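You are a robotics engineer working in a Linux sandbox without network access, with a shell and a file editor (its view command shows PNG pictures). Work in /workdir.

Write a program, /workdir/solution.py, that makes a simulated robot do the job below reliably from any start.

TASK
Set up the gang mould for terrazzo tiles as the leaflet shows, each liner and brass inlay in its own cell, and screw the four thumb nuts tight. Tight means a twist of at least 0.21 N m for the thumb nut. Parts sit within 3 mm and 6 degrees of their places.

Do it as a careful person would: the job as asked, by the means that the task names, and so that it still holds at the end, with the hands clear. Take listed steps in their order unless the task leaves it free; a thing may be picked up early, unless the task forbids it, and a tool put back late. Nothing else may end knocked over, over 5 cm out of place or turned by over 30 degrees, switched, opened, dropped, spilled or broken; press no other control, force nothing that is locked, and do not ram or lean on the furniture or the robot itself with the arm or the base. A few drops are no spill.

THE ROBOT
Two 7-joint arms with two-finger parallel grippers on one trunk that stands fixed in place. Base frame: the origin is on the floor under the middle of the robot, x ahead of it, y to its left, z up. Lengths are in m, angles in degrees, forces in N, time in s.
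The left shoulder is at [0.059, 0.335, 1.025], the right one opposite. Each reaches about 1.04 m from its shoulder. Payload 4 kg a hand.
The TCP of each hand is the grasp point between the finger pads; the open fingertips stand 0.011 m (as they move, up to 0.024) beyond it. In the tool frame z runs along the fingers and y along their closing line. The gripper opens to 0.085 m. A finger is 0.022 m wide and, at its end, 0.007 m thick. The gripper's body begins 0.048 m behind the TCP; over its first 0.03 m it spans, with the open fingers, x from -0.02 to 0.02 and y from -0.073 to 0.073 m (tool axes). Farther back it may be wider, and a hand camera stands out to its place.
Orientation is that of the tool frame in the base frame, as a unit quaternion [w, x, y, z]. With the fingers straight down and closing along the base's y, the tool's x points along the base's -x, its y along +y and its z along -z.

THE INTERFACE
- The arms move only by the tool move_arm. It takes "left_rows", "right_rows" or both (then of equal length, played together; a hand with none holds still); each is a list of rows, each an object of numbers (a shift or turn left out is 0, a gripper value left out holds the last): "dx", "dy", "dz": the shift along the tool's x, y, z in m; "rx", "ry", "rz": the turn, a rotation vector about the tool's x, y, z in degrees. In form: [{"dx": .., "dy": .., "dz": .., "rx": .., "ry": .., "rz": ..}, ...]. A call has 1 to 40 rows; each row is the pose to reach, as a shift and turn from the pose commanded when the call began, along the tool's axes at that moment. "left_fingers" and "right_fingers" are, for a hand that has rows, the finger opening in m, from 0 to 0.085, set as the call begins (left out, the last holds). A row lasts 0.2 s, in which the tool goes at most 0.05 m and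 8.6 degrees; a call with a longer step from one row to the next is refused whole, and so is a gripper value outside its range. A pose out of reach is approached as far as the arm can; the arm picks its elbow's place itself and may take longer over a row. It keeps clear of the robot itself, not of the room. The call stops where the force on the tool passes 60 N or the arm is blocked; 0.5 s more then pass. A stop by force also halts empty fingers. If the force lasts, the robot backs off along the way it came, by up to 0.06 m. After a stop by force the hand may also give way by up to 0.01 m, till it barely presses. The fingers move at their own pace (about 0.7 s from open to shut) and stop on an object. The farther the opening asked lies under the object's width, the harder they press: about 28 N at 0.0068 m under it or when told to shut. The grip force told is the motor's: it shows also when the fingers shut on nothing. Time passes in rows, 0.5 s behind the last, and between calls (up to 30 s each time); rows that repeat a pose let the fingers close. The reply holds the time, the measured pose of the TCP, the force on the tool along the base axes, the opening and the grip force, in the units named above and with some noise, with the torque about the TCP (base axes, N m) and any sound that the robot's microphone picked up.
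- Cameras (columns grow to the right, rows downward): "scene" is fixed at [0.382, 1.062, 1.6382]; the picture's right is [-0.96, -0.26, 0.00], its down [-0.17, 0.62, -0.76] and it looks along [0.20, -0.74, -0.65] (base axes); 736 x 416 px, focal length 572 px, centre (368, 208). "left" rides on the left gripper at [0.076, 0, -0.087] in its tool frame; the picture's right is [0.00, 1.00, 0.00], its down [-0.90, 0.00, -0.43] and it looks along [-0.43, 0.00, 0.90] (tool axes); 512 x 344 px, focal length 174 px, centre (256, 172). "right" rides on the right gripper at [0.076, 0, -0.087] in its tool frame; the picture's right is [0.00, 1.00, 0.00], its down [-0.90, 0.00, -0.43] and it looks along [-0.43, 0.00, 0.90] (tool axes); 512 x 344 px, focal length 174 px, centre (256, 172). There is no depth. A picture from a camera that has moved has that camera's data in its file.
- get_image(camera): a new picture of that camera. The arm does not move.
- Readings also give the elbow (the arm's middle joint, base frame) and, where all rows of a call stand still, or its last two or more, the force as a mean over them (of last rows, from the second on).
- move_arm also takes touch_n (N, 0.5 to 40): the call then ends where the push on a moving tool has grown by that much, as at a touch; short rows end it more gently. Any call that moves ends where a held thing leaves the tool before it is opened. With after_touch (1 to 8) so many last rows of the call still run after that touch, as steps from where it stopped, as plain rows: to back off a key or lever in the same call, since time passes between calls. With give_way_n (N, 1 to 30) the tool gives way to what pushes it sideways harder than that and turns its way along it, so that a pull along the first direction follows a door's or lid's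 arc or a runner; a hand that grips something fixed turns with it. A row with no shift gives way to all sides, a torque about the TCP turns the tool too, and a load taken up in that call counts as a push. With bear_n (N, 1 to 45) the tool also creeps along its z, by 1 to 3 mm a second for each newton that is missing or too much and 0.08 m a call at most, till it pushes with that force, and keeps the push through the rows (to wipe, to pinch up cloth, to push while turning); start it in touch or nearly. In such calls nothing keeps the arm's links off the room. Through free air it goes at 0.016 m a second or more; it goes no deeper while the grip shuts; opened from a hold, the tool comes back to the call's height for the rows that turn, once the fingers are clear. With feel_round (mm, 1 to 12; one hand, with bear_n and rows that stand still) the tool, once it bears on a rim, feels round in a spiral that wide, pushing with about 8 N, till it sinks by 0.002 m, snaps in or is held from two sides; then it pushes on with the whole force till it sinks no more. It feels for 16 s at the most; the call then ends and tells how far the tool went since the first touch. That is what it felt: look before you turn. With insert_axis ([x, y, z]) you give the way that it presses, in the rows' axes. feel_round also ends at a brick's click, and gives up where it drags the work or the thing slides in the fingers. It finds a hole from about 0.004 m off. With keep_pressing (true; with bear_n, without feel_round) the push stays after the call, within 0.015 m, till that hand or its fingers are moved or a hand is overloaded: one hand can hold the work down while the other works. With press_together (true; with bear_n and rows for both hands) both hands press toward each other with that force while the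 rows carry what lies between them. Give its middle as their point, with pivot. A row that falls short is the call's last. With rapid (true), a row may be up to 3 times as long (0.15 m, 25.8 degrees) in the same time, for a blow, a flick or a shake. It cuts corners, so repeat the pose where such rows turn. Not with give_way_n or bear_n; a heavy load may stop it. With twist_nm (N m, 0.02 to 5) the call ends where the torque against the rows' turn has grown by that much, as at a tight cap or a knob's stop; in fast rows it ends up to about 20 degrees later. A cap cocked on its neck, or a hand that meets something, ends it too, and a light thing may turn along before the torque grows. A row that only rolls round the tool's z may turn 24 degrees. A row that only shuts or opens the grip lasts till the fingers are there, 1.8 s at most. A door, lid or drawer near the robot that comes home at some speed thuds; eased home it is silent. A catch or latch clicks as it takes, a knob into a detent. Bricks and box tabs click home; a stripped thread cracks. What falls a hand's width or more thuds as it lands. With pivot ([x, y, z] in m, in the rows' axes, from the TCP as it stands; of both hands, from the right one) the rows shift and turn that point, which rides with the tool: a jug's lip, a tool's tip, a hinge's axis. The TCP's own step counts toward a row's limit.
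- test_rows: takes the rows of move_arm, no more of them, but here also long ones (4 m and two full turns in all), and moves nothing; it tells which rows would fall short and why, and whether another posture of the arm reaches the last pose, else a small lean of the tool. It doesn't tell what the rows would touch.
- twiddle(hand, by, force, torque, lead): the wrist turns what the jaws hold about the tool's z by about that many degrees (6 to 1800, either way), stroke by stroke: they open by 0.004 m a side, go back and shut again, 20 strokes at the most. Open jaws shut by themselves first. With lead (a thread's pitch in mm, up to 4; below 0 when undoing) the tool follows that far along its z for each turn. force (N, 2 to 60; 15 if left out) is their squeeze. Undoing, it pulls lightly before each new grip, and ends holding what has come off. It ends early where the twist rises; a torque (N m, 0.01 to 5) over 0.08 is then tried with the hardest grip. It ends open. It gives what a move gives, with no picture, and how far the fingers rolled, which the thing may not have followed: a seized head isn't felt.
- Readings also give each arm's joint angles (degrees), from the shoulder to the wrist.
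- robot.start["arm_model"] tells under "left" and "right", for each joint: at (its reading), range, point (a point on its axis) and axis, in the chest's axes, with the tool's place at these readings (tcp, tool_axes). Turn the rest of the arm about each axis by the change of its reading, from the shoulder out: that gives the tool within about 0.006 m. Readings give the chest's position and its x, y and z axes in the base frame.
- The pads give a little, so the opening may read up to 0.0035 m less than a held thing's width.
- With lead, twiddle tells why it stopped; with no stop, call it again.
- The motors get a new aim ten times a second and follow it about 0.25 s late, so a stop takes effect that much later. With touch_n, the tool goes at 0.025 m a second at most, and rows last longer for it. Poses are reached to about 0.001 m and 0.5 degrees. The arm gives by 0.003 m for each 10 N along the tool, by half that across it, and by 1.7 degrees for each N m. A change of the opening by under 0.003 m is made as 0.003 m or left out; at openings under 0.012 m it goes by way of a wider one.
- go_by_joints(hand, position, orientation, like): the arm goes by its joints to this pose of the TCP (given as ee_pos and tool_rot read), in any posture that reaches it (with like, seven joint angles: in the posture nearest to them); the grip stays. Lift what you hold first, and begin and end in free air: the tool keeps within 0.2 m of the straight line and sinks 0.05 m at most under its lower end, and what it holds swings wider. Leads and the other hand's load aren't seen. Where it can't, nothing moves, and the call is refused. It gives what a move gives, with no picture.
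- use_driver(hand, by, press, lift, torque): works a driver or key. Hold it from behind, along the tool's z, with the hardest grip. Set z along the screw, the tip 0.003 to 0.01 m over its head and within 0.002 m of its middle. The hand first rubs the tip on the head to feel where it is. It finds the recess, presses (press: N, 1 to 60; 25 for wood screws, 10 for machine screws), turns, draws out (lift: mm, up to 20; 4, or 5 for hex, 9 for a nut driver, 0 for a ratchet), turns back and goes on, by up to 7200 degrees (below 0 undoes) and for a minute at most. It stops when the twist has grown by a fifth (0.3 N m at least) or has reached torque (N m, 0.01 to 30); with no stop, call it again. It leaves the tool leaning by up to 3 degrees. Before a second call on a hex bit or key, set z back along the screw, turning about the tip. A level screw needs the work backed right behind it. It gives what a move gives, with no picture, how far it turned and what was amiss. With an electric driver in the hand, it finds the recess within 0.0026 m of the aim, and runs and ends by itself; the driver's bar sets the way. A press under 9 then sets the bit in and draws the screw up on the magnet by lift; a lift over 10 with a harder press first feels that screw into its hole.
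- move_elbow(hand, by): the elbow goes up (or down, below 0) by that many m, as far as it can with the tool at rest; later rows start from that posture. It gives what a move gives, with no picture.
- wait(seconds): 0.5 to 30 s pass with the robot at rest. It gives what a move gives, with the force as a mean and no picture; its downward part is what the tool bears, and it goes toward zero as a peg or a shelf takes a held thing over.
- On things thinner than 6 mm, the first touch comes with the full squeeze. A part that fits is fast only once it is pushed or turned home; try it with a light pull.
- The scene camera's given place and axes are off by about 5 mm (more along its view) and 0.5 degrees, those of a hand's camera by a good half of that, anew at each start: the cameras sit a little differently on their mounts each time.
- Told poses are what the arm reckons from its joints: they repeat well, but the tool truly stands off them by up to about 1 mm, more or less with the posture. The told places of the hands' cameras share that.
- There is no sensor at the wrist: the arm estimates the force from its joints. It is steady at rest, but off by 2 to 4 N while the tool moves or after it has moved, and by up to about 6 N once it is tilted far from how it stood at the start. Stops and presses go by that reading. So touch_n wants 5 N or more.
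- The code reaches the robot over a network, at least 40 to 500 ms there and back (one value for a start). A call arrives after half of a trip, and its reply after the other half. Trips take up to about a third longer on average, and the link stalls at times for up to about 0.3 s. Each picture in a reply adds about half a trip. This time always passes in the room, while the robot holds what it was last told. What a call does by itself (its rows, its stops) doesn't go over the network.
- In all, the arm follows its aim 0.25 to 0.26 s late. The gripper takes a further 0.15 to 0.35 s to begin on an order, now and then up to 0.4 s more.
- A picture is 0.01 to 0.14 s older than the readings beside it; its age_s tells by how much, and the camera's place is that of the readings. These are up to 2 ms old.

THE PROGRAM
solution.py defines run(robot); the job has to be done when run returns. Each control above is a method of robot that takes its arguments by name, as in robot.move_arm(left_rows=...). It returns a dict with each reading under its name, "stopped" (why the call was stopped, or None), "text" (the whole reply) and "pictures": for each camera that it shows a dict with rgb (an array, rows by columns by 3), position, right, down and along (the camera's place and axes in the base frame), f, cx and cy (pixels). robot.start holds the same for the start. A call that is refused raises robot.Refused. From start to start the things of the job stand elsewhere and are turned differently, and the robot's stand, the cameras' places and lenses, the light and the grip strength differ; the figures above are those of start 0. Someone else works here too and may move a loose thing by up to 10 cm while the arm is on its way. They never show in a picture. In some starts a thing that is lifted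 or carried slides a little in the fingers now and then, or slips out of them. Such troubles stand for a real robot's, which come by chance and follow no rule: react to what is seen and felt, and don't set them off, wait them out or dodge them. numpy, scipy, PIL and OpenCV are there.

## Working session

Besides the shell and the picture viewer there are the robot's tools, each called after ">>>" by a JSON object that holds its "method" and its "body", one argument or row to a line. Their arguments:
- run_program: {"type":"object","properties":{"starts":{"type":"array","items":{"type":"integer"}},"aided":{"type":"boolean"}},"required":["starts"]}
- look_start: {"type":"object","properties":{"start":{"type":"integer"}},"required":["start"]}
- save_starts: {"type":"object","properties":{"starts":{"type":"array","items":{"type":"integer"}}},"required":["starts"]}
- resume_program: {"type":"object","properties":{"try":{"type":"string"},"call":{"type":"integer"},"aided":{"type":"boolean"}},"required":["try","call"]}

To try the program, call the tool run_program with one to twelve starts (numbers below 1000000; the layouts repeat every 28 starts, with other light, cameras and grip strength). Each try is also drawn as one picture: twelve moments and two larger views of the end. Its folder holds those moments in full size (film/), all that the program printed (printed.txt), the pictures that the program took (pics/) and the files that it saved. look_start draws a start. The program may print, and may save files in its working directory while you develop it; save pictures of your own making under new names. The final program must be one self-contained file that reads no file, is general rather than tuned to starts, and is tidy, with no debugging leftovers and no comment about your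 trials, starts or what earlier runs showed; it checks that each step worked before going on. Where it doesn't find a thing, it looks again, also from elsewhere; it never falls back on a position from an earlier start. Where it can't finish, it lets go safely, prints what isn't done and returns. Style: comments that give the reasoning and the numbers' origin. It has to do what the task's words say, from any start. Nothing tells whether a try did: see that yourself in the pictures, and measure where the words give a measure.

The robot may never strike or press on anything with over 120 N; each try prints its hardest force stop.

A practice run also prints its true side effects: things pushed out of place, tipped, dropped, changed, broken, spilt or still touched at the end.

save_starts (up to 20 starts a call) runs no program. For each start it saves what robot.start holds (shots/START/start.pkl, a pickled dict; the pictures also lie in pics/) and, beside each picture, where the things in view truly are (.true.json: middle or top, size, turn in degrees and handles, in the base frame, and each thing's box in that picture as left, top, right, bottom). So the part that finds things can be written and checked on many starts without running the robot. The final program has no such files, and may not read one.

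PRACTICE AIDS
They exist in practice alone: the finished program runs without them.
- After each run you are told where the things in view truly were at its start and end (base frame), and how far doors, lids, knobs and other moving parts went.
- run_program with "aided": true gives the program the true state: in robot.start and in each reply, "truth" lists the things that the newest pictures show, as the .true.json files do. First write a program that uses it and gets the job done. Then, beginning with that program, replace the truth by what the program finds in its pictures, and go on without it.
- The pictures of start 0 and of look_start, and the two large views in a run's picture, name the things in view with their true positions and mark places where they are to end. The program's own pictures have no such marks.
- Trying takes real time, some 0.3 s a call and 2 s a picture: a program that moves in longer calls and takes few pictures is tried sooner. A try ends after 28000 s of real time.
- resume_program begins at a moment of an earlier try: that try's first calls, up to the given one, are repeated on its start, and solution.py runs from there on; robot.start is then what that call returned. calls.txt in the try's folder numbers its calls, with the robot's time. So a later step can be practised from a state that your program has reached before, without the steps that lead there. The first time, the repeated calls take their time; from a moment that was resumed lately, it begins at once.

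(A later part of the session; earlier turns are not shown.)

```bash
cd /workdir && cat src/60_bench.py src/55_seats.py
```

```text
# ---------------------------------------------------------------------------
# What lies on the bench
# ---------------------------------------------------------------------------

# Kinds of one colour and size are looked for together, and the large ones first.
LARGE = [[BASE], [SIDES], [STRAPS], *([kind] for kind in LINERS.values()), [DIVIDERS]]
SMALL = [list(INLAYS.values()), [NUTS]]


class Trouble(Exception):
    """A step did not go as it should."""


@functools.cache
def mould_with(seats):
    """The base and the parts in these seats as one body."""
    shape = Shape().join(BASE.shape, np.eye(4))
    for seat in seats:
        shape.join(seat.kind.shape, seat.local)
    return Kind("mould", shape, BASE.colour, 1, 360)


class Bench:
    """The things that have been found, and the leaflet's seats."""

    def __init__(self):
        self.things, self.steps = [], leaflet()
        self.seats = [seat for step in self.steps for seat in step]

    def all_of(self, *kinds):
        return [thing for thing in self.things if thing.kind in kinds]

    def missing(self, kinds):
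        return [kind for kind in kinds for _ in range(kind.count - len(self.all_of(kind)))]

    def loose(self, *kinds):
        return [thing for thing in self.all_of(*kinds) if all(seat.thing is not thing for seat in self.seats)]

    @property
    def parts(self):
        return [thing for thing in self.things if thing.kind.colour != "wood"]

    @property
    def base(self):
        return self.all_of(BASE)[0]

    def place_of(self, seat):
        return (seat.on.thing if seat.on else self.base).pose @ seat.local

    def room(self, without=None):
        return Room([thing for thing in self.things if thing is not without])

    def around(self, pose, *without, reach=0.1):
        """The parts that may hide one at this pose from a camera."""
        return [(thing.kind.shape, thing.pose) for thing in self.parts if thing not in without
                and np.linalg.norm(thing.middle - pose[:3, 3]) < reach + thing.kind.size[0] / 2]

    def find(self, kinds, views):
        """Look in the pictures for the parts of these kinds that are not yet known."""
        missing, finds = self.missing(kinds), []
        if missing:
            room = self.room() if self.all_of(TRAY) else None   # of no use without the boards
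            taken = [(thing.kind, thing.pose) for thing in self.parts]
            for guess in guesses(missing[0], views, BENCH, len(missing) + 4, taken):
                finds += [(*identify(kind, guess, views, self.around(guess), room), kind)
                          for kind in dict.fromkeys(missing)]
        for score, pose, kind in sorted(finds, key=lambda find: -find[0]):
            twice = (Room(self.parts).gaps(apply(pose, kind.body) + 2 * MM * Z) < 0).mean() > 0.15
            if score > FOUND and self.missing([kind]) and not twice:
                self.things.append(Thing(kind, pose))
                note("found", kind.name, score, pose)

    def find_boards(self, views):
        """Each board is looked for under what it carries at the start."""
        for board, kinds in ((RACK, [STRAPS, SIDES]), (LINER_TRAY, LINERS.values()), (TRAY, [DIVIDERS])):
            load = np.array([thing.middle for thing in self.all_of(*kinds)])
            if len(load) and self.missing([board]):
                self.things.append(Thing(board, find_board(board, load, views)))
                self.things += [Thing(CRADLE, thing.pose) for thing in self.all_of(*kinds) if board is TRAY]

    def find_all(self, views):
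        """Check the known parts and look for all others; returns the kinds of which some are missing."""
        kinds = list(itertools.chain(*LARGE, *SMALL))
        if any(seat.thing for seat in self.seats):
            self.refit_mould(views)
        for thing in self.loose(*kinds[any(seat.thing for seat in self.seats):]):
            kind, near = thing.kind, best_views(thing.kind, thing.pose, views, 1)
            others, room, score = self.around(thing.pose, thing), self.room(thing), 0.0
            if near:
                score, thing.pose = follow_up(kind, thing.pose, near[0], others, room)
            if score < 1.5 * FOUND:
                note("gone", kind.name, score)
                self.things.remove(thing)
        for group in LARGE:
            self.find(group, views)
        self.find_boards(views)
        for group in SMALL:
            self.find(group, views)
        return self.missing(kinds)

    def confirm(self, thing, view):
        """Take a close look at a loose part; False if it is, or lies, other than was thought."""
        kind, was = thing.kind, thing.pose
        others, room = self.around(was, thing), self.room(thing)
        score, pose = follow_up(kind, was, view, others, room)
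        finds = [(score, pose, kind)]
        finds += [(*identify(rival, was, [view], others, room), rival)
                  for rival in kind.rivals if self.loose(rival) or self.missing([rival])]
        note("confirm", kind.name, *[find[0] for find in finds], inv(was) @ best(finds)[1])
        score, thing.pose, seen = best(finds)
        if score < FOUND:
            raise Trouble(f"the {kind.name} is not where it was")
        for other in self.loose(seen) if seen is not kind else ():
            other.kind = kind
        thing.kind = seen
        return seen is kind and max(apart(was, thing.pose) / np.array([4 * MM, 6])) < 1

    def move_mould(self, pose):
        """Give the base a new pose; what has been built on it goes along."""
        change = pose @ inv(self.base.pose)
        for thing in [self.base] + [seat.thing for seat in self.seats if seat.thing]:
            thing.pose = change @ thing.pose

    def refit_mould(self, views):
        """Fit the base with the sides and straps on it, which have hardly any play."""
        seats = tuple(seat for seat in self.seats if seat.thing and seat.kind in (SIDES, STRAPS))
        mould, was = mould_with(seats), self.base.pose
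        others = self.around(was, self.base, *[seat.thing for seat in seats], reach=0.2)
        views = best_views(mould, was, views, 3)
        starts = [was, *sweep(mould, [was], lattice(X, Y), views, others)]
        fits = [fit_shape(mould.shape, start, views, spread(3, 3, 0.1, 0.03, 0.03, 2), others, (3, 2, 1.5))
                for start in starts]
        support, fit = best(zip((fits[0].support * HABIT, fits[1].support), fits))
        note("mould", fits[0].support, fits[1].support, round(fit.length), inv(was) @ fit.pose)
        if support < 0.22:
            raise Trouble("the mould is not where it was")
        self.move_mould(flat(*fit.pose[:2, 3], TABLE, yaw_of(fit.pose)))

    def seated(self, seat, view, play):
        """Fit the part in a seat within the given play; gives its merit and its offset."""
        thing, others = seat.thing, self.around(seat.thing.pose, seat.thing)
        fit = fit_shape(thing.kind.shape, thing.pose, [view], play, others, (3, 2, 1.5))
        score = merit(thing.kind, fit, [view], others)
        note("seated", seat.name, score, fit.support, round(fit.length), inv(thing.pose) @ fit.pose)
        return score, inv(thing.pose) @ fit.pose


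# ---------------------------------------------------------------------------
# The leaflet: where each part goes, in the order of its steps
# ---------------------------------------------------------------------------

class Seat:
    """A place in the mould.

    `entry` is how far above it a part first meets what guides it, and `rest` how far above
    it the hand may have to leave the part.
    """

    def __init__(self, name, kind, x, y, z, yaw, entry, rest=0.0, on=None):
        self.name, self.kind, self.on = name, kind, on
        self.local, self.entry, self.rest = flat(x * MM, y * MM, z * MM, yaw), entry * MM, rest * MM
        self.thing = None   # the part that sits here


def leaflet():
    """The seats, step by step, in the base's frame (an inlay's in its liner's)."""
    lines = {"pin side": STUDS[-1][1], "plain side": STUDS[0][1]}
    liners = {colour: Seat(colour + " liner", LINERS[colour], cell * PITCH, 0, PLATE, 0, PIN_TOP - PLATE)
              for colour, cell in CELLS.items()}
    return [
        [Seat("slotted side, " + name, SIDES, 0, y, PLATE, 180 * (y > 0), STUD_TOP - PLATE)
         for name, y in lines.items()],
        # Green has no boss to hold it by, so it comes first, while it has no neighbours.
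        [liners[colour] for colour in ("green", "red", "blue", "yellow")],
        [Seat(kind.name, kind, 0, BOSS_Y, LINER, 0, BOSS - LINER, on=liners[colour])
         for colour, kind in INLAYS.items()],
        [Seat(f"divider {slot + 3}", DIVIDERS, slot * PITCH, 0, PLATE, 90, SIDE) for slot in range(-2, 3)],
        # A strap is so thin that the fingertips may land on the side before it does.
        [Seat("strap, " + name, STRAPS, 0, y, PLATE + SIDE, 0, STUD_TOP - PLATE - SIDE, 2.2)
         for name, y in lines.items()],
        # A nut sinks by 1.7 mm over the stud's tapered end; from there on it has to be turned.
        [Seat(f"thumb nut {i + 1}", NUTS, x, y, TOP, 0, STUD_TOP - TOP, STUD_TOP - TOP - 1.7)
         for i, (x, y) in enumerate(STUDS)],
    ]


def working_place(base, room):
    """Where to slide the base so that the hands reach its far side best.

    It stays within 43 mm and 12 degrees of where it was, and 4 mm off other things.
    """
    rim = np.array([(*point, 0) for point in np.linspace(
        rectangle(*BASE.size[:2]), np.roll(rectangle(*BASE.size[:2]), 1, 0), 30).reshape(-1, 2)])
    rim = np.r_[rim + 5 * MM * Z, rim + PLATE * MM * Z]
    moves = [step for step in itertools.product(range(-42, 1, 2), range(-40, 41, 8), range(-12, 13, 2))
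             if np.hypot(*step[:2]) < 43]
    poses = np.array([[shift(x * MM * share, y * MM * share) @ base @ turn(Z, yaw * share)
                       for share in (0.5, 1)] for x, y, yaw in moves])
    points = np.einsum("nsij,pj->nspi", poses[..., :3, :3], rim) + poses[..., None, :3, 3]
    least = min(4 * MM, room.gaps(apply(base, rim)).min())
    poses = poses[room.gaps(points).min((1, 2)) >= least, 1]
    far = np.sign(base[0, 1])
    seats = poses @ flat(0, far * STUDS[-1][1] * MM, PLATE * MM, 0)
    site = Site(SIDES, seats, room, 0.05)
    cost = np.minimum((site.costs + site.grasps.costs).min((0, 2)), 100 + 1000 * seats[:, 0, 3])
    way = np.array([apart(base, pose) for pose in poses])
    return poses[(cost + (way[:, 0] / 0.08) ** 2 + (way[:, 1] / 20) ** 2).argmin()]
```

```bash
cd /workdir && cat src/10_geometry.py src/20_models.py src/25_kinds.py
```

```text
import functools
import itertools

import cv2
import numpy as np
from scipy.spatial import ConvexHull
from scipy.spatial.transform import Rotation

MM = 0.001
DEG = np.pi / 180
X, Y, Z = np.eye(3)


# ---------------------------------------------------------------------------
# Poses (4 x 4 matrices)
# ---------------------------------------------------------------------------

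def shift(x=0.0, y=0.0, z=0.0):
    pose = np.eye(4)
    pose[:3, 3] = x, y, z
    return pose


def turn(axis, degrees):
    pose = np.eye(4)
    pose[:3, :3] = Rotation.from_rotvec(np.asarray(axis, float) * degrees * DEG).as_matrix()
    return pose


def flat(x, y, z, yaw):
    return shift(x, y, z) @ turn(Z, yaw)


def inv(pose):
    out = np.eye(4)
    out[:3, :3] = pose[:3, :3].T
    out[:3, 3] = -pose[:3, :3].T @ pose[:3, 3]
    return out


def apply(pose, points):
    return np.asarray(points, float) @ pose[:3, :3].T + pose[:3, 3]


def from_step(step):
    """The pose for a step: a shift in m and a rotation vector in radians."""
    pose = shift(*step[:3])
    pose[:3, :3] = Rotation.from_rotvec(step[3:]).as_matrix()
    return pose


def to_step(pose):
    return np.r_[pose[:3, 3], Rotation.from_matrix(pose[:3, :3]).as_rotvec()]


def apart(a, b):
    """Distance in m and angle in degrees between two poses."""
    step = to_step(inv(a) @ b)
    return np.linalg.norm(step[:3]), np.linalg.norm(step[3:]) / DEG


def yaw_of(pose):
    return np.arctan2(pose[1, 0] - pose[0, 1], pose[0, 0] + pose[1, 1]) / DEG


def tilt_of(pose):
    return np.arccos(np.clip(pose[2, 2], -1, 1)) / DEG


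def levelled(pose):
    return flat(*pose[:3, 3], yaw_of(pose))


def raised(pose, height):
    return shift(z=height) @ pose


def wrap(degrees, period=360.0):
    return (degrees + period / 2) % period - period / 2


def unit(v):
    return v / np.maximum(np.linalg.norm(v, axis=-1, keepdims=True), 1e-12)


# ---------------------------------------------------------------------------
# Shapes: convex solids (what blocks a view or a finger) and edges (what a
# picture shows)
# ---------------------------------------------------------------------------

class Solid:
    """The convex hull of some points."""

    def __init__(self, corners):
        self.corners = np.asarray(corners, float)
        planes = ConvexHull(self.corners).equations
        planes = planes[np.unique(planes.round(6) + 0.0, axis=0, return_index=True)[1]]
        self.normals, self.offsets = planes[:, :3], planes[:, 3]
        self.middle = (self.corners.min(0) + self.corners.max(0)) / 2
        self.radius = np.linalg.norm(self.corners - self.middle, axis=1).max()

    def gap(self, points):
        """How far the points are outside (below zero: inside)."""
        return (points @ self.normals.T + self.offsets).max(-1)

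    def hides(self, eye, points, grow):
        """Which sight lines from the eye to the points pass through the solid."""
        start = self.normals @ eye + self.offsets - grow
        slope = (points - eye) @ self.normals.T
        at = -start / np.where(np.abs(slope) < 1e-12, 1e-12, slope)
        enters = np.where(slope < 0, at, 0.0).max(1)
        leaves = np.where(slope >= 0, at, 1.0).min(1)
        return enters < np.minimum(leaves, 1.0)


def wire(solid, spacing):
    """Points along a solid's edges and diagonals."""
    ends = solid.corners[ConvexHull(solid.corners).simplices]
    shares = np.linspace(0, 1, int(2 * solid.radius / spacing) + 2)[:, None, None, None]
    points = (ends * shares + np.roll(ends, 1, 1) * (1 - shares)).reshape(-1, 3)
    points = np.r_[solid.corners, points]
    return points[np.unique((points / spacing).round(), axis=0, return_index=True)[1]]


def rectangle(length, width, x=0.0, y=0.0):
    return np.array([(-1, -1), (1, -1), (1, 1), (-1, 1)]) * (length / 2, width / 2) + (x, y)


def polygon(radius, corners=24, x=0.0, y=0.0, first=0.0):
    a = first * DEG + np.arange(corners) * 2 * np.pi / corners
    return radius * np.c_[np.cos(a), np.sin(a)] + (x, y)


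def prism(outline, low, high):
    return [(x, y, z) for x, y in outline for z in (low, high)]


class Shape:
    """A part's model. It is described in mm and kept in m."""

    SPACING = 1.5  # mm between edge samples: about two pixels from close by

    def __init__(self):
        self.solids, self.middles, self.radii = [], np.zeros((0, 3)), np.zeros(0)
        # per sample: point, direction, the normals of the two faces that meet
        # there, the length that it stands for, and 1 if it shows only as a contour
        self.samples = np.zeros((0, 14))
        self.vague = []   # the solids that show edges which the model leaves out

    def edge(self, a, b, face_a, face_b, contour=False):
        a, b = np.asarray(a, float), np.asarray(b, float)
        length = np.linalg.norm(b - a)
        count = max(1, int(round(length / self.SPACING)))
        points = a + np.outer((np.arange(count) + 0.5) / count, b - a)
        rest = np.r_[unit(b - a), face_a, face_b, length / count * MM, contour]
        self.samples = np.r_[self.samples, np.c_[points * MM, np.tile(rest, (count, 1))]]

    def rim(self, outline, z, face=Z, inward=False):
        """The edge where walls along an anticlockwise outline meet a level face."""
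        for a, b in zip(outline, np.roll(outline, -1, 0)):
            wall = unit(np.array([b[1] - a[1], a[0] - b[0], 0.0]))
            self.edge((*a, z), (*b, z), face, -wall if inward else wall)
        return self

    def walls(self, outline, low, high, smooth=False):
        """The upright edges of a prism; those of a round one show only as its contour."""
        sides = np.roll(outline, -1, 0) - outline
        normals = unit(np.c_[sides[:, 1], -sides[:, 0], np.zeros(len(sides))])
        for i, corner in enumerate(outline):
            self.edge((*corner, low), (*corner, high), normals[i - 1], normals[i], smooth)
        return self

    def solid(self, outline, low, high):
        return self.lump(prism(outline, low, high))

    def lump(self, corners):
        """A convex solid of which only the room that it takes matters."""
        solid = Solid(np.asarray(corners, float) * MM)
        self.solids.append(solid)
        self.middles, self.radii = np.r_[self.middles, [solid.middle]], np.r_[self.radii, solid.radius]
        return self

    def block(self, outline, low, high, smooth=False):
        self.rim(outline, high).rim(outline, low, -Z).walls(outline, low, high, smooth)
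        return self.solid(outline, low, high)

    def hole(self, diameter, x, y, z):
        return self.rim(polygon(diameter / 2, 16, x, y), z, inward=True)

    def join(self, other, pose):
        """Add another shape's edges and solids at a pose."""
        samples = other.samples.copy()
        samples[:, :12] = (samples[:, :12].reshape(-1, 4, 3) @ pose[:3, :3].T).reshape(-1, 12)
        samples[:, :3] += pose[:3, 3]
        self.samples = np.r_[self.samples, samples]
        for solid in other.solids:
            self.lump(apply(pose, solid.corners) / MM)
        return self


# ---------------------------------------------------------------------------
# The hand
# ---------------------------------------------------------------------------

CAMERA = shift(0.076, 0.0, -0.087) @ turn(Y, -25.45) @ turn(Z, 90)   # in the tool frame
PAD = (22, 37.5)   # mm: width and length of a finger's pad


def tip_ahead(opening):
    """How far the fingertips stand beyond the TCP: they swing on 57.5 mm links."""
    sideways = 0.037 - (0.0854 - opening) / 2
    return 0.011 + np.sqrt(0.0575 ** 2 - sideways ** 2) - 0.044


@functools.cache
def hand_at(opening):
    """The gripper and its camera in the tool frame, at an opening in whole mm."""
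    tip, half = tip_ahead(opening * MM) / MM, opening / 2
    hand = Shape().lump(prism(rectangle(40, 76), -80, -52))
    for s in (-1, 1):
        hand.lump(prism(rectangle(22, 7, 0, s * (half + 3.5)), tip - PAD[1], tip))
        back = [(x, y, tip - z) for x in (-11, 11) for y, z in ((3, 13), (7.5, 13))]
        back += [(x, y, tip - z) for x in (-14, 14) for y, z in ((3, 38), (21, 34), (32, 50), (3, 52))]
        link = [(x, y, tip - z) for x in (-19.5, 19.5) for y, z in ((1, 44), (32, 48))]
        link += [(x, y - half, z) for x in (-19.5, 19.5)
                 for y, z in ((7, -78), (max(68, half + 32), -85))]
        for corners in (back, link):
            hand.lump([(x, s * (half + y), z) for x, y, z in corners])
    hand.in_view = list(hand.solids)
    hand.lump(prism(polygon(39, 12), -300, -82))
    return hand.lump(prism(rectangle(72, 46, 70, 0), -130, -76))


def hand_shape(opening):
    return hand_at(int(round(opening / MM)))


def pad_edges(opening):
    """The edges of the two pads that the hand's camera sees, as measured in its pictures."""
    pads, tip, half = Shape(), tip_ahead(opening) / MM, opening / 2 / MM
    for s in (-1, 1):
        for a, b in (((11, 2, -3.1), (11, 6.5, -3.1)), ((11, 2, -37.5), (11, 6.5, -37.5)),
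                     ((11, 7.2, -3), (11, 7.2, -36)), ((11, 1.8, -4), (11, 1.8, -35)),
                     ((8, 0.7, 0.55), (-8, 0.7, 0.55)), ((-11.3, 0.7, -5), (-11.3, 0.7, -34))):
            pads.edge(*[(x, s * (half + y), tip + z) for x, y, z in (a, b)], X, X)
    return pads.samples


# ---------------------------------------------------------------------------
# The parts. Sizes (mm) are measured in close pictures; every part's frame lies
# in the middle of its foot, with z up.
# ---------------------------------------------------------------------------

PLATE, SIDE, STRAP, LINER, BOSS, INLAY, NUT = 11, 28, 8, 9, 15, 19, 14   # heights
STUD_TOP, PIN_TOP = 55, 36.5
TOP = PLATE + SIDE + STRAP   # where the nuts bear
STUDS = [(x, y) for y in (-50, 50) for x in (-87, 87)]
PITCH = 58              # from cell to cell
PIN_Y, BOSS_Y = 24, -8
BAR = (256, 30.2)       # outline of the sides and the straps
HOLE = 8.5              # diameter of all holes
HUB = 4                 # a nut's teeth begin this far above its foot
CELLS = {"red": -1.5, "blue": -0.5, "green": 0.5, "yellow": 1.5}   # leaflet, pins away
FORMS = {"red": "round", "blue": "square", "yellow": "hexagon"}
BOSSES = {"red": 28.1, "blue": 24.6, "yellow": 26.7}   # widths across the flats


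def form(name, width, y=0.0):
    """The outline of a boss or an inlay, by its width across the flats."""
    corners, first = {"round": (24, 0), "square": (4, 45), "hexagon": (6, 30)}[name]
    return polygon(width / 2 / np.cos(np.pi / corners), corners, 0, y, first)


def base_shape():
    shape = Shape().block(rectangle(279.4, 149.4), 0, PLATE)
    for x, y in STUDS:
        shape.block(polygon(3.7, 12, x, y), PLATE, STUD_TOP, smooth=True)
    for cell in CELLS.values():
        shape.block(polygon(4, 12, cell * PITCH, PIN_Y), PLATE, PIN_TOP, smooth=True)
    return shape


def side_shape():
    """The slots face +y."""
    corners, face, floor = rectangle(*BAR), BAR[1] / 2, 9.5
    slots = [(slot * PITCH + x, y) for slot in (2, 1, 0, -1, -2)
             for x, y in ((4.3, face), (4.3, floor), (-4.3, floor), (-4.3, face))]
    outline = np.r_[corners[:3], slots, corners[3:]]
    shape = Shape().rim(outline, SIDE).rim(outline, 0, -Z).walls(outline, 0, SIDE)
    shape.solid(rectangle(BAR[0], face + floor, 0, (floor - face) / 2), 0, SIDE)
    for low, high in ((-128, -120.3), (-111.7, -62.3), (-53.7, -4.3)):
        for s in (-1, 1):
            shape.solid(rectangle(high - low, BAR[1], s * (low + high) / 2), 0, SIDE)
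    for x, _ in STUDS[:2]:
        shape.hole(HOLE, x, 0, SIDE)
    return shape


def strap_shape():
    shape = Shape().block(rectangle(*BAR), 0, STRAP)
    for x, _ in STUDS[:2]:
        shape.hole(HOLE, x, 0, STRAP)
    return shape


def liner_shape(colour):
    shape = Shape().block(rectangle(48.2, 68.2), 0, LINER).hole(HOLE, 0, PIN_Y, LINER)
    if colour in FORMS:
        return shape.block(form(FORMS[colour], BOSSES[colour], BOSS_Y), LINER, BOSS, colour == "red")
    # Green has rounded ribs instead, whose edges seem to shift with the light.
    shape.vague = shape.solid(rectangle(44, 44, 0, -9), LINER, 11).solids[-1:]
    return shape


def inlay_shape(name):
    outer = {"round": 33.3, "square": 30.4, "hexagon": 32.3}[name]
    shape = Shape().block(form(name, outer), 0, INLAY, name == "round")
    return shape.rim(form(name, outer - 4), INLAY, inward=True)


def divider_shape():
    shape = Shape().block(rectangle(78.8, 7.7), 0, 27).block(rectangle(32.5, 7.7), 27, 41)
    x, _, z = shape.samples[:, :3].T / MM
    shape.samples = shape.samples[(abs(x) > 16.3) | (abs(z - 27) > 0.1)]   # tab and body are flush
    return shape


def nut_shape():
    """A star of twelve teeth on a low hub."""
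    teeth, gaps = polygon(15.4, 12), polygon(13.1, 12, first=15)
    star = np.stack([teeth, gaps], 1).reshape(-1, 2)
    shape = Shape().rim(star, NUT).rim(star, HUB, -Z).hole(HOLE, 0, 0, NUT)
    return shape.solid(polygon(13.5, 12), HUB, NUT).solid(polygon(7, 8), 0, HUB)


class Kind:
    """A sort of part: its model, colour and count, and the turn that leaves it looking the same."""

    def __init__(self, name, shape, colour, count, period):
        self.name, self.shape, self.colour, self.count, self.period = name, shape, colour, count, period
        self.corners = np.concatenate([solid.corners for solid in shape.solids])
        # Points scattered through the body: each must show the part's colour.
        scatter = np.random.default_rng(0).uniform(self.corners.min(0), self.corners.max(0), (900, 3))
        inside = np.min([solid.gap(scatter) for solid in shape.solids], 0) < -1.0 * MM
        self.body = scatter[inside][:40]
        self.size = np.ptp(self.corners, axis=0)
        self.middle = self.size * (0, 0, 0.5)
        self.skin = np.concatenate([wire(solid, self.size.max() / 14) for solid in shape.solids])
        self.rivals = [self]   # the kinds that only a close look tells from this one


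BASE = Kind("base", base_shape(), "grey", 1, 360)
SIDES = Kind("slotted side", side_shape(), "white", 2, 360)
STRAPS = Kind("strap", strap_shape(), "grey", 2, 180)
DIVIDERS = Kind("divider", divider_shape(), "grey", 5, 180)
NUTS = Kind("thumb nut", nut_shape(), "dark", 4, 30)
LINERS = {colour: Kind(colour + " liner", liner_shape(colour), colour, 1, 360) for colour in CELLS}
INLAYS = {colour: Kind(name + " inlay", inlay_shape(name), "brass", 1,
                       {"round": 0, "square": 90, "hexagon": 60}[name])
          for colour, name in FORMS.items()}
for inlay in INLAYS.values():
    inlay.rivals = list(INLAYS.values())

# The boards on which the parts are laid out (taken to reach into the bench, so that a depth
# in them counts from their top). The rack has two battens; each divider stands in a cradle.
TRAY = Kind("board", Shape().solid(rectangle(280, 240), -20, 9), "wood", 1, 180)
LINER_TRAY = Kind("liner board", Shape().solid(rectangle(100, 310), -20, 9), "wood", 1, 180)
RACK = Kind("rack", Shape().solid(rectangle(280, 240), -20, 9).solid(rectangle(11, 228, -52), 9, 17)
            .solid(rectangle(11, 228, 52), 9, 17), "wood", 1, 180)
CRADLE = Kind("cradle", Shape().solid(rectangle(60, 4, 0, 6.5), 0, 8).solid(rectangle(60, 4, 0, -6.5), 0, 8),
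              "wood", 5, 180)

TABLE, FRONT = 0.740, 0.502          # the bench's top and its near edge
BOARD = TABLE + 9 * MM               # the top of the boards


class Thing:
    def __init__(self, kind, pose):
        self.kind, self.pose = kind, pose

    @property
    def middle(self):
        return apply(self.pose, self.kind.middle)


class Room:
    """Everything that a hand could run into."""

    # Behind the parts stand the leaflet, which leans back, and a cloth: hands keep out.
    BACK = Shape().lump([(x + lean, y, z) for x in (915, 1400) for y in (-900, 900)
                         for lean, z in ((0, 785), (100, 1100))])

    def __init__(self, things):
        placed = [(thing.kind.shape, thing.pose) for thing in things] + [(self.BACK, np.eye(4))]
        self.planes, boxes = [], []
        for shape, pose in placed:
            for solid in shape.solids:
                self.planes.append(np.c_[solid.normals, solid.offsets] @ inv(pose))
                corners = apply(pose, solid.corners)
                boxes.append((corners.min(0) - 0.01, corners.max(0) + 0.01))
        self.lows, self.highs = np.swapaxes(boxes, 0, 1)

    def gaps(self, points):
        """How far each point is from the nearest thing, up to 10 mm."""
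        shape, points = points.shape[:-1], points.reshape(-1, 3)
        gaps = np.minimum(points[:, 2] - TABLE, 0.01)
        for i in np.flatnonzero(((self.lows < points.max(0)) & (self.highs > points.min(0))).all(1)):
            near = np.flatnonzero(((points > self.lows[i]) & (points < self.highs[i])).all(1))
            planes = self.planes[i]
            gaps[near] = np.minimum(gaps[near], (points[near] @ planes[:, :3].T + planes[:, 3]).max(1))
        return gaps.reshape(shape)

    def bears(self, kind, pose):
        """Whether a part can rest in this pose: sunk into nothing, and borne on all sides."""
        points = apply(pose, kind.skin)
        gaps = self.gaps(points)
        feet = (points[gaps < 3 * MM, :2] / MM).astype(np.float32)
        if gaps.min() < -4 * MM or not len(feet):
            return False
        middle = apply(pose, kind.middle)[:2] / MM
        return cv2.pointPolygonTest(cv2.convexHull(feet), middle.tolist(), True) > -4
```

```bash
cd /workdir && cat src/30_vision.py src/35_find.py
```

```text
# ---------------------------------------------------------------------------
# Pictures, and fitting a model's edges to them
# ---------------------------------------------------------------------------

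# Colours are told apart relative to the bench's wood, which takes out the light and
# the camera's cast. Each is a box in (red over blue, green over both, brightness),
# all as logarithms; brass is the wall's colour or the dark inside of an inlay.
COLOURS = {
    "wood": [((-0.2, -0.12, -1.2), (0.4, 0.12, 0.5))],
    "white": [((-0.6, -0.2, 0.18), (-0.16, 0.15, 9))],
    "grey": [((-0.7, -0.2, -1.7), (-0.17, 0.15, 0.15))],
    "dark": [((-0.7, -0.3, -9), (-0.15, 0.2, -0.42)), ((-0.7, -0.3, -9), (0.15, 0.2, -1.2))],
    "blue": [((-9, -0.3, -9), (-0.72, 0.2, 9))],
    "green": [((-9, 0.2, -9), (0.15, 9, 9))],
    "red": [((0.25, -9, -9), (9, -0.3, 9))],
    "yellow": [((0.2, 0.13, -0.6), (9, 9, 9))],
    "brass": [((0.42, -0.2, -9), (9, 9, -0.3)), ((-9, -9, -9), (9, 9, -1.9))],
}


class View:
    """One picture of a hand camera, with what is needed to measure in it."""

    def __init__(self, picture, lens, opening):
        self.rgb = np.ascontiguousarray(picture["rgb"], np.uint8)
        self.focal = picture["f"]
        self.centre = np.array([picture["cx"], picture["cy"]]) - 0.5  # pixel middles
        axes = np.column_stack([picture["right"], picture["down"], picture["along"]])
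        self.told = shift(*picture["position"])
        self.told[:3, :3] = Rotation.from_matrix(axes).as_matrix()
        self.tool = self.told @ inv(CAMERA)   # finer than the rounded quaternion
        self.lens, self.opening = lens, opening
        smooth = cv2.GaussianBlur(self.rgb.astype(np.float32), (0, 0), 0.6)
        self.slopes = np.concatenate([cv2.Sobel(smooth, cv2.CV_32F, i, 1 - i, scale=1 / 8)
                                      for i in (1, 0)], 2).astype(np.float16)
        self.size = np.array(self.rgb.shape[1::-1])

    def free(self):
        """The pixels that the hand leaves free; its model is coarse, so it is grown by three."""
        hand = self.outline(hand_shape(self.opening).in_view, self.tool)
        return cv2.dilate(hand, np.ones((7, 7))) == 0

    @property
    def camera(self):
        return self.told @ self.lens.mount

    @property
    def eye(self):
        return self.camera[:3, 3]

    def project(self, points):
        local = apply(inv(self.camera), points)
        return self.focal * local[..., :2] / np.maximum(local[..., 2:], 1e-3) + self.centre

    def on_level(self, pixels, z):
        """Where the sight lines through these pixels meet the height z."""
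        flat_rays = (np.asarray(pixels, float) - self.centre) / self.focal
        rays = np.concatenate([flat_rays, np.ones_like(flat_rays[..., :1])], -1)
        rays = rays @ self.camera[:3, :3].T
        return self.eye + rays * ((z - self.eye[2]) / np.minimum(rays[..., 2:], -1e-3))

    def pick(self, image, pixels, *layer):
        """The image's values at the nearest pixels; zero at and beyond its border."""
        column, row = np.moveaxis(pixels.round().astype(int), -1, 0)
        width, height = self.size
        inside = (column > 2) & (row > 2) & (column < width - 3) & (row < height - 3)
        return image[(*layer, row * inside, column * inside)] * inside

    def outline(self, solids, pose):
        """A mask of the pixels that these solids cover."""
        mask = np.zeros(self.rgb.shape[:2], np.uint8)
        for solid in solids:
            corners = np.clip(self.project(apply(pose, solid.corners)), -5000, 5000)
            cv2.fillConvexPoly(mask, cv2.convexHull(corners.round().astype(np.int32)), 1)
        return mask

    def tones(self):
        red, green, blue = cv2.split(np.log(cv2.GaussianBlur(self.rgb, (0, 0), 0.7) + np.float32(8)))
        return cv2.merge([red - blue, green - (red + blue) / 2, (red + green + blue) / 3])

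    def masks(self):
        tones = self.tones() - self.lens.wood
        return {name: sum(cv2.inRange(tones, *box) // 255 for box in boxes) > 0
                for name, boxes in COLOURS.items()}

    def crests(self):
        """For eight directions: how clear an edge runs through each pixel, from 0 to 255."""
        slopes, layers = self.slopes.astype(np.float32), []
        grid = np.stack(np.meshgrid(*map(np.arange, self.size)), -1).astype(np.float32)
        normals = polygon(1, 16)[:8].astype(np.float32)
        steep = [np.linalg.norm(slopes[..., :3] * x + slopes[..., 3:] * y, axis=-1) for x, y in normals]
        for i, across in enumerate(steep):
            ahead, behind = (cv2.remap(across, grid + s * normals[i], None, cv2.INTER_LINEAR)
                             for s in (1, -1))
            peak = (across >= np.maximum(ahead, behind)) & (across > 1.5 * steep[i - 4])
            layers.append(peak * (across > Matches.FAINT) * across / (across + Matches.CLEAR))
        return (np.array(layers) * 255).astype(np.uint8)

    def ridges(self):
        """The crests, widened by a pixel on each side for a coarse search."""
        return np.array([cv2.add(cv2.dilate(layer, np.ones((3, 3))) // 2, cv2.blur(layer, (3, 3)))
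                         for layer in self.crests])

    def ridge_at(self, pixels, normals):
        """How clearly edges with these normals show at the pixels, from 0 to 1."""
        layer = np.round(np.arctan2(normals[:, 1], normals[:, 0]) / np.pi * 8).astype(int) % 8
        return self.pick(self.ridges, pixels, layer) / 255

    def hidden(self, points, things):
        """Which points lie off the picture, behind the hand or behind (shape, pose) things."""
        hidden, camera = ~self.pick(self.free, self.project(points)), self.eye
        for shape, pose in things:
            back = inv(pose)
            eye, local = apply(back, camera), apply(back, points)
            rays, ways = unit(local - eye), shape.middles - eye
            near = (ways ** 2).sum(1) - (rays @ ways.T) ** 2 < shape.radii ** 2
            for i in np.flatnonzero(near.any(0)):
                some = near[:, i] & ~hidden
                # Shrunk a little, so that a solid does not hide its own edges.
                hidden[some] = shape.solids[i].hides(eye, local[some], -0.25 * MM)
        return hidden

    def edges_of(self, shape, pose, others=()):
        """The samples of a shape's edges that this picture should show."""
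        samples = shape.samples
        sight = unit(apply(inv(pose), self.eye) - samples[:, :3])
        a, b = (samples[:, 6:9] * sight).sum(1), (samples[:, 9:12] * sight).sum(1)
        samples = samples[np.where(samples[:, 13] > 0, a * b < 0, np.maximum(a, b) > 0.03)]
        return samples[~self.hidden(apply(pose, samples[:, :3]), [(shape, pose), *others])]

    def lay(self, samples, pose):
        """Pixel, normal and length in pixels of edge samples."""
        pixels = self.project(apply(pose, samples[:, :3]))
        ahead = self.project(apply(pose, samples[:, :3] + samples[:, 3:6] * samples[:, 12:13]))
        along = ahead - pixels
        return pixels, unit(along)[:, ::-1] * (1, -1), np.linalg.norm(along, axis=1)

    def contrast(self, pixels, normals):
        """The change of colour per pixel across an edge, and that along it."""
        low = np.clip(pixels.min((0, 1)).astype(int) - 2, 0, self.size - 4)
        high = np.maximum(pixels.max((0, 1)).astype(int) + 4, low + 4)
        slopes = self.slopes[low[1]:high[1], low[0]:high[0]].astype(np.float32)
        where = (pixels - low).astype(np.float32)
        dx, dy = (cv2.remap(slopes[..., i:i + 3], where, None, cv2.INTER_CUBIC) for i in (0, 3))
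        nx, ny = normals[..., :1], normals[..., 1:]
        across = np.linalg.norm(dx * nx + dy * ny, axis=-1)
        along = np.linalg.norm(dx * ny - dy * nx, axis=-1)
        return across, along


class Lens:
    """What is learnt about one camera: its true pose, seen from its told one, and its cast."""

    def __init__(self):
        self.mount, self.wood = np.eye(4), None

    def learn_wood(self, views):
        """Bare wood is the commonest warm, fairly bright tone in pictures of the bench."""
        tones = np.concatenate([view.tones()[:170:3, 130:380:3].reshape(-1, 3) for view in views])
        warm = (tones[:, 0] > 0.12) & (tones[:, 0] < 0.8) & (np.abs(tones[:, 1]) < 0.15)
        bright = tones[:, 2] > np.percentile(tones[warm, 2], 15)
        self.wood = np.median(tones[warm & bright], 0)


class Matches:
    """The edges that a picture shows near a model's edges, up to three for each sample."""

    STEP = 0.5      # pixels between the points of a profile
    FAINT = 3.0     # grey levels per pixel: about what grain and wood figure give
    CLEAR = 10.0    # an edge of this contrast counts half

    def __init__(self, view, samples, pose, reach):
        self.view, self.samples = view, samples
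        self.pixels, self.normals, length = view.lay(samples, pose)
        self.length = np.minimum(length, 3.0)
        offsets = np.arange(-reach - self.STEP, reach + 1.5 * self.STEP, self.STEP)
        normals = self.normals[:, None]
        across, along = view.contrast(self.pixels[:, None] + normals * offsets[:, None], normals)
        before, here, after = across[:, :-2], across[:, 1:-1], across[:, 2:]
        peak = (here > before) & (here >= after) & (here > self.FAINT)
        peak &= here > 1.5 * along[:, 1:-1]
        where = offsets[1:-1] + self.STEP * 0.5 * (before - after) / np.minimum(
            before - 2 * here + after, -1e-6)
        strength = np.where(peak, here / (here + self.CLEAR), 0.0)
        best = np.argsort(-strength, axis=1)[:, :3]
        self.strength = np.take_along_axis(strength, best, 1)
        self.offset = np.take_along_axis(np.where(peak, where, 0.0), best, 1)

    def errors(self, pose, scale):
        """Points, their misses in pixels, and weights that fade out beyond the scale."""
        points = apply(pose, self.samples[:, :3])
        moved = ((self.view.project(points) - self.pixels) * self.normals).sum(1)
        miss = moved[:, None] - self.offset
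        weight = self.strength * np.exp(-0.5 * (miss / scale) ** 2)
        rows, best = np.arange(len(miss)), weight.argmax(1)
        return points, miss[rows, best], weight[rows, best] * self.length

    def gradient(self, points):
        """How each miss changes as its point moves in the room."""
        local = apply(inv(self.view.camera), points)
        depth = local[:, 2:]
        outward = (self.normals * local[:, :2]).sum(1, keepdims=True) / depth
        return (np.c_[self.normals, -outward] * self.view.focal / depth) @ self.view.camera[:3, :3].T


def lever(points, gradient, frame):
    """Change of the misses with a small step of the points in the given frame."""
    local, pull = apply(inv(frame), points), gradient @ frame[:3, :3]
    return np.c_[pull, np.cross(local, pull)]


def spread(x, y, z, rx, ry, rz):
    """Standard deviations of a pose along and about its own axes, from mm and degrees."""
    return np.array([x * MM, y * MM, z * MM, rx * DEG, ry * DEG, rz * DEG])


# Neighbouring samples of an edge err together, so a pixel of edge tells far less
# than its own scatter suggests; this weighs the picture against what is known.
PIXEL_NOISE = 1.0


class Fit:
    """A pose with the share of the model's visible edge length that the pictures confirm."""

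    def __init__(self, pose, support=0.0, length=0.0):
        self.pose, self.support, self.length = pose, support, length


def fit_shape(shape, start, views, loose, others=(), reaches=(6, 3, 2), axes=np.eye(4)):
    """Fit a pose to the pictures, within the deviations `loose` along the shape's `axes`."""
    pose, matches = start, []
    for reach in reaches:
        seen = [(view, view.edges_of(shape, pose, others)) for view in views]
        matches = [Matches(view, samples, pose, reach) for view, samples in seen if len(samples)]
        for scale in np.array([0.6, 0.45, 0.3, 0.3]) * reach:
            normal = np.diag(loose ** -2.0)
            pull = -to_step(inv(start @ axes) @ pose @ axes) / loose ** 2
            for match in matches:
                points, miss, weight = match.errors(pose, scale)
                rate = lever(points, match.gradient(points), pose @ axes)
                weight = weight / max(PIXEL_NOISE, scale) ** 2
                normal = normal + rate.T @ (rate * weight[:, None])
                pull = pull - rate.T @ (miss * weight)
            pose = pose @ axes @ from_step(np.linalg.solve(normal, pull)) @ inv(axes)
    length = sum(match.length.sum() for match in matches)
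    support = sum(match.errors(pose, 0.7)[2].sum() for match in matches)
    return Fit(pose, support / max(length, 1.0), length)


def fit_mount(views):
    """Find the camera's true place on its mount from where it sees the open finger pads."""
    lens, prior = views[0].lens, spread(1.6, 1.6, 3, 0.2, 0.2, 0.2) ** -2.0   # its usual error
    # The pads have parallel edges a few pixels apart, so all likely shifts are tried first.
    steps = np.arange(-7, 7.1, 0.7) * MM
    offsets, score = np.array(list(itertools.product(steps, steps, 1.5 * steps[::2]))), 0.0
    for view in views:
        samples = pad_edges(view.opening)
        points = apply(view.tool, samples[:, :3]) - (offsets @ view.told[:3, :3].T)[:, None]
        score += view.ridge_at(view.project(points), view.lay(samples, view.tool)[1]).mean(1)
    lens.mount = shift(*offsets[score.argmax()])
    for reach in (2, 1.5, 1.5):
        matches = [Matches(view, pad_edges(view.opening), view.tool, reach) for view in views]
        for scale in np.array([0.6, 0.45, 0.3, 0.3]) * reach:
            normal, pull = np.diag(prior), -prior * to_step(lens.mount)
            for match in matches:
                points, miss, weight = match.errors(match.view.tool, scale)
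                rate = -lever(points, match.gradient(points), match.view.camera)
                weight = weight / max(PIXEL_NOISE, scale) ** 2
                normal = normal + rate.T @ (rate * weight[:, None])
                pull = pull - rate.T @ (miss * weight)
            lens.mount = lens.mount @ from_step(np.linalg.solve(normal, pull))


# ---------------------------------------------------------------------------
# Finding parts: colour says where to try, the edges say what lies there and how
# ---------------------------------------------------------------------------

LEVELS = (TABLE, BOARD, BOARD + 8 * MM)   # the third is the rack's battens
BENCH = np.array([(0.49, -0.72), (0.95, 0.76)])   # the part of it that the hands can reach
CELL = 2 * MM                        # grid of the colour maps
FOUND = 0.14                         # least merit of a true find
HABIT = 1.15                         # how much better a new reading must fit than the old one


def level_grid(area, z):
    xs, ys = (np.arange(low, high, CELL) for low, high in area.T)
    return np.stack([*np.meshgrid(xs, ys), np.full((len(ys), len(xs)), z)], -1)


def nearness(view, points):
    """Near pictures count most: they are the sharpest and show the least sheen."""
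    return ((points - view.eye) ** 2).sum(-1) ** -3


def colour_map(colour, views, area, z):
    """For each place at height z, the share of the pictures that show this colour there."""
    points = level_grid(area, z)
    hits, total = np.zeros((2, *points.shape[:2]), np.float32)
    for view in views:
        pixels = view.project(points)
        weight = view.pick(view.free, pixels) * nearness(view, points)
        hits += weight * view.pick(view.masks[colour], pixels)
        total += weight
    return hits / np.maximum(total, 1.0), points


def footprint(kind, yaw):
    """A filter that answers 1 to a patch with the kind's outline and nothing around it."""
    half = int(np.hypot(*kind.size[:2]) / 2 / CELL) + 6
    corners = apply(turn(Z, yaw), kind.corners)[:, :2] / CELL + half
    inside = np.zeros((2 * half + 1,) * 2, np.uint8)
    cv2.fillConvexPoly(inside, cv2.convexHull(corners.round().astype(np.int32)), 1)
    ring = cv2.dilate(inside, np.ones((11, 11))) - cv2.dilate(inside, np.ones((3, 3)))
    return (inside / inside.sum() - 0.7 * ring / ring.sum()).astype(np.float32)


def guesses(kind, views, area, count, taken=()):
    """Level poses at which the kind's colour fills its outline, best first."""
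    oblong = kind.size[:2].max() > 1.3 * kind.size[:2].min()
    yaws = np.arange(0, 180, max(3.0, 0.6 / kind.size[:2].max())) if oblong else [0.0]
    top = PLATE * MM if kind is BASE else kind.size[2] * (1.0 if kind.size[0] > 0.2 else 0.7)
    levels = [TABLE] if kind is BASE else LEVELS[::2] if kind.size[0] > 0.2 else [BOARD]
    peaks = None
    for level in levels:
        seen, points = colour_map(kind.colour, views, area, level + top)
        for other, pose in taken:
            local = apply(inv(pose), points)[..., :2]
            seen[(np.abs(local) < other.size[:2] / 2 + 2 * MM).all(-1)] = 0
        for yaw in yaws:
            score = cv2.filter2D(seen, -1, footprint(kind, yaw), borderType=cv2.BORDER_CONSTANT)
            layer = np.stack([score, np.full_like(score, yaw), np.full_like(score, level)], -1)
            peaks = layer if peaks is None else np.where(layer[..., :1] > peaks[..., :1], layer, peaks)
    poses = []
    while len(poses) < count and peaks[..., 0].max() > 0.25:
        at = np.unravel_index(peaks[..., 0].argmax(), seen.shape)
        poses.append(flat(*points[at][:2], peaks[at][2], peaks[at][1]))
        local = apply(inv(poses[-1]), points)[..., :2]
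        peaks[(np.abs(local) < 0.7 * kind.size[:2] + 3 * MM).all(-1), 0] = 0
    return poses


def best_views(kind, pose, views, count):
    """The pictures that show the most of a part's edges; of one hand, as the two differ a little."""
    lengths = [view.lay(view.edges_of(kind.shape, pose), pose)[2].sum() for view in views]
    good = [views[i] for i in np.argsort(lengths)[::-1] if lengths[i] > 0.12 * max(lengths)]
    return [view for view in good if view.lens is good[0].lens][:count]


def merit(kind, fit, views, others):
    """A fit's support, lowered where the pictures show other colours or edges within its outline."""
    sums = np.full(4, 1e-6)
    for view in views:
        outline = view.outline(kind.shape.solids, fit.pose)
        free = view.free & (view.outline(kind.shape.vague, fit.pose) == 0)
        for shape, pose in others:
            if pose[2, 3] + shape.middles[:, 2].max() > fit.pose[2, 3]:
                free &= (view.outline(shape.solids, pose) == 0)
        drawn = np.zeros_like(outline)
        samples = view.edges_of(kind.shape, fit.pose, others)
        for share in np.linspace(-0.5, 0.5, 5):
            points = samples[:, :3] + share * samples[:, 3:6] * samples[:, 12:13]
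            column, row = view.project(apply(fit.pose, points)).round().astype(int).clip(0, view.size - 1).T
            drawn[row, column] = 1
        covered, near = (outline > 0) & view.free, (cv2.dilate(outline, np.ones((7, 7))) > 0) & free
        edges, explained = view.crests[:, near].max(0) ** 2.0, cv2.dilate(drawn, np.ones((3, 3)))[near]
        sums += (view.masks[kind.colour][covered].sum(), covered.sum(), edges @ explained, edges.sum())
    return fit.support * min(1.0, 0.2 + sums[0] / sums[1]) * sums[2] / sums[3]


def attitudes(kind, guess):
    """The ways in which a part may lie at a guessed place, in groups of like poses."""
    long = kind.size[0] > 0.1
    if kind.period < 180:
        yaws = np.arange(0, max(kind.period, 1), 10)
    else:
        yaws = [flip + off * (1.5 if long else 4) for flip in range(0, kind.period, 180)
                for off in range(-2, 3)]
    middle = apply(guess, kind.middle)
    turns = [turn(Z, yaw_of(guess) + yaw) for yaw in yaws]
    for level in {BASE: [TABLE], DIVIDERS: [BOARD]}.get(kind, LEVELS[::2] if long else LEVELS[:2]):
        yield [shift(*middle[:2], level) @ spin for spin in turns]
    if kind in (SIDES, STRAPS):   # a bar that lies off centre tips over one of the rack's battens
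        yield [shift(*middle[:2], LEVELS[2]) @ spin @ turn(Y, lean) for lean in (-5, 5) for spin in turns]
    # A small part may lean, with its low edge on the bench and its foot on a board's edge.
    for lean in () if kind.size[0] > 0.07 else (13,) if kind.size[0] > 0.04 else (19, 30, 42):
        poses = [shift(*middle[:2]) @ turn(axis, lean) @ shift(*-kind.middle) @ spin
                 for axis in (X, -X, Y, -Y) for spin in turns]
        yield [raised(pose, TABLE - apply(pose, kind.corners)[:, 2].min()) for pose in poses]


def lattice(first, second, reach=(9, 9)):
    """Shifts along two directions, 1.5 mm apart, up to so many mm."""
    steps = [np.arange(-far, far + 0.1, 1.5) * MM for far in reach]
    return np.array(list(itertools.product(*steps))) @ [first, second]


def sweep(kind, poses, offsets, views, others):
    """The poses, each at its best offset by the edges and the colour under the model, best first."""
    scores = []
    for pose in poses:
        edges, colour, lengths = np.zeros(len(offsets)), 0.0, 1e-6
        for view in views:
            samples = view.edges_of(kind.shape, pose, others)
            if not len(samples):
                continue
            _, normals, length = view.lay(samples, pose)
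            count = 150 if kind.size[0] > 0.1 else 70
            some = np.linspace(0, len(samples) - 1, count).astype(int)
            pixels = view.project(apply(pose, np.r_[samples[some, :3], kind.body]) + offsets[:, None])
            free = view.pick(view.free, pixels)
            ridges = view.ridge_at(pixels[:, :count], normals[some]) * free[:, :count]
            hits = view.pick(view.masks[kind.colour], pixels[:, count:]) * free[:, count:]
            edges += length.sum() * ridges.mean(1)
            colour += length.sum() * hits.sum(1) / np.maximum(free[:, count:].sum(1), 1)
            lengths += length.sum()
        scores.append(edges / lengths * (0.3 + colour / lengths))
    return [shift(*offsets[scores[i].argmax()]) @ poses[i] for i in np.argsort(-np.max(scores, 1))]


def settle(kind, start, views, others, room, height):
    """Fit a resting part from a start; `height` (mm) is the doubt about its level. Gives merit and pose."""
    level, spin = tilt_of(start) < 1, 6 if kind.period else 0.01
    loose = spread(3, 3, height, 0.05, 0.05, spin) if level else spread(3, 3, 1.5, 6, 6, spin)
    fit = fit_shape(kind.shape, start, views, loose, others, (3, 2, 1.5))
    score, pose = merit(kind, fit, views, others), fit.pose
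    if level:   # depth is what pictures tell worst: slide along the sight line onto a level
        sight = pose[:3, 3] - views[0].eye
        rise = min(np.r_[LEVELS, start[2, 3]] - pose[2, 3], key=abs)
        pose = shift(*sight * rise / sight[2]) @ levelled(pose)
    else:       # a leaning fit has more freedom to match by chance
        score *= 0.93 if tilt_of(pose) > 0.55 * tilt_of(start) else 0.0
    return score * (0.6 if room and not room.bears(kind, pose) else 1.0), pose


def best(finds):
    return max(finds, key=lambda find: find[0])


def identify(kind, guess, views, others, room):
    """The best pose of a kind of part near a guessed one, with its merit."""
    views, finds = best_views(kind, guess, views, 3), [(0.0, guess)]
    for poses in attitudes(kind, guess) if views else ():
        finds += [settle(kind, pose, views, others, room, 1.0)
                  for pose in sweep(kind, poses, lattice(X, Y), views, others)[:2]]
    return best(finds)


def follow_up(kind, pose, view, others, room):
    """A resting part's pose in a new picture. A bar moved along itself looks much the same."""
    offsets = lattice(*levelled(pose)[:3, :2].T, (105 if kind.size[0] > 0.1 else 9, 9))
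    score, near = settle(kind, pose, [view], others, room, 0.3)
    swept = sweep(kind, [pose], offsets, [view], others)[0]
    return best([(score * HABIT, near), settle(kind, swept, [view], others, room, 0.3)])


def find_board(kind, load, views):
    """The pose of the board under these points: its rim is a step up in the wood's brightness."""
    reach = kind.size[:2] + 0.02
    points = level_grid(np.array([load.mean(0)[:2] - reach, load.mean(0)[:2] + reach]), BOARD)
    steps, total = np.zeros((2, 2, *points.shape[:2]), np.float32)
    for view in views:
        pixels, tones = view.project(points), view.tones() - view.lens.wood
        wood = view.free & (cv2.inRange(tones, *COLOURS["wood"][0]) > 0)
        bright = view.pick(tones[..., 2], pixels)
        weight = view.pick(wood, pixels) * nearness(view, points)
        for axis in (0, 1):
            both = np.minimum(np.roll(weight, 1, 1 - axis), np.roll(weight, -1, 1 - axis))
            step = np.roll(bright, -1, 1 - axis) - np.roll(bright, 1, 1 - axis)
            steps[axis] += both * np.clip(step, -0.15, 0.15)
            total[axis] += both
    steps /= np.maximum(total, 1.0)
    finds = []
    half = int(np.hypot(*kind.size[:2]) / 2 / CELL) + 2
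    for yaw in np.arange(-8, 8.1, 0.7):
        corners = apply(turn(Z, yaw), np.c_[rectangle(*kind.size[:2]), np.zeros(4)])[:, :2]
        score = 0.0
        for i, (axis, sign) in enumerate(((1, 1), (0, -1), (1, -1), (0, 1))):
            line = np.zeros((2 * half + 1,) * 2, np.uint8)
            ends = ((corners[[i, (i + 1) % 4]] / CELL + half) * 16).round().astype(int)
            cv2.line(line, *map(tuple, ends.tolist()), 255, 1, cv2.LINE_AA, 4)
            edge = cv2.filter2D(sign * steps[axis], -1, line / np.float32(line.sum()))
            score = score + np.sqrt(np.maximum(edge, 0))   # four fair edges beat one strong one
        for point in load:
            local = apply(turn(Z, -yaw), point - points)[..., :2]
            score += 0.3 / len(load) * (np.abs(local) < kind.size[:2] / 2 + 0.015).all(-1)
        score[points[..., 0] - kind.size[0] / 2 < FRONT + 0.015] = 0   # not the bench's own edge
        at = np.unravel_index(score.argmax(), score.shape)
        finds.append((score[at], flat(*points[at][:2], TABLE, yaw)))
    return best(finds)[1]
```

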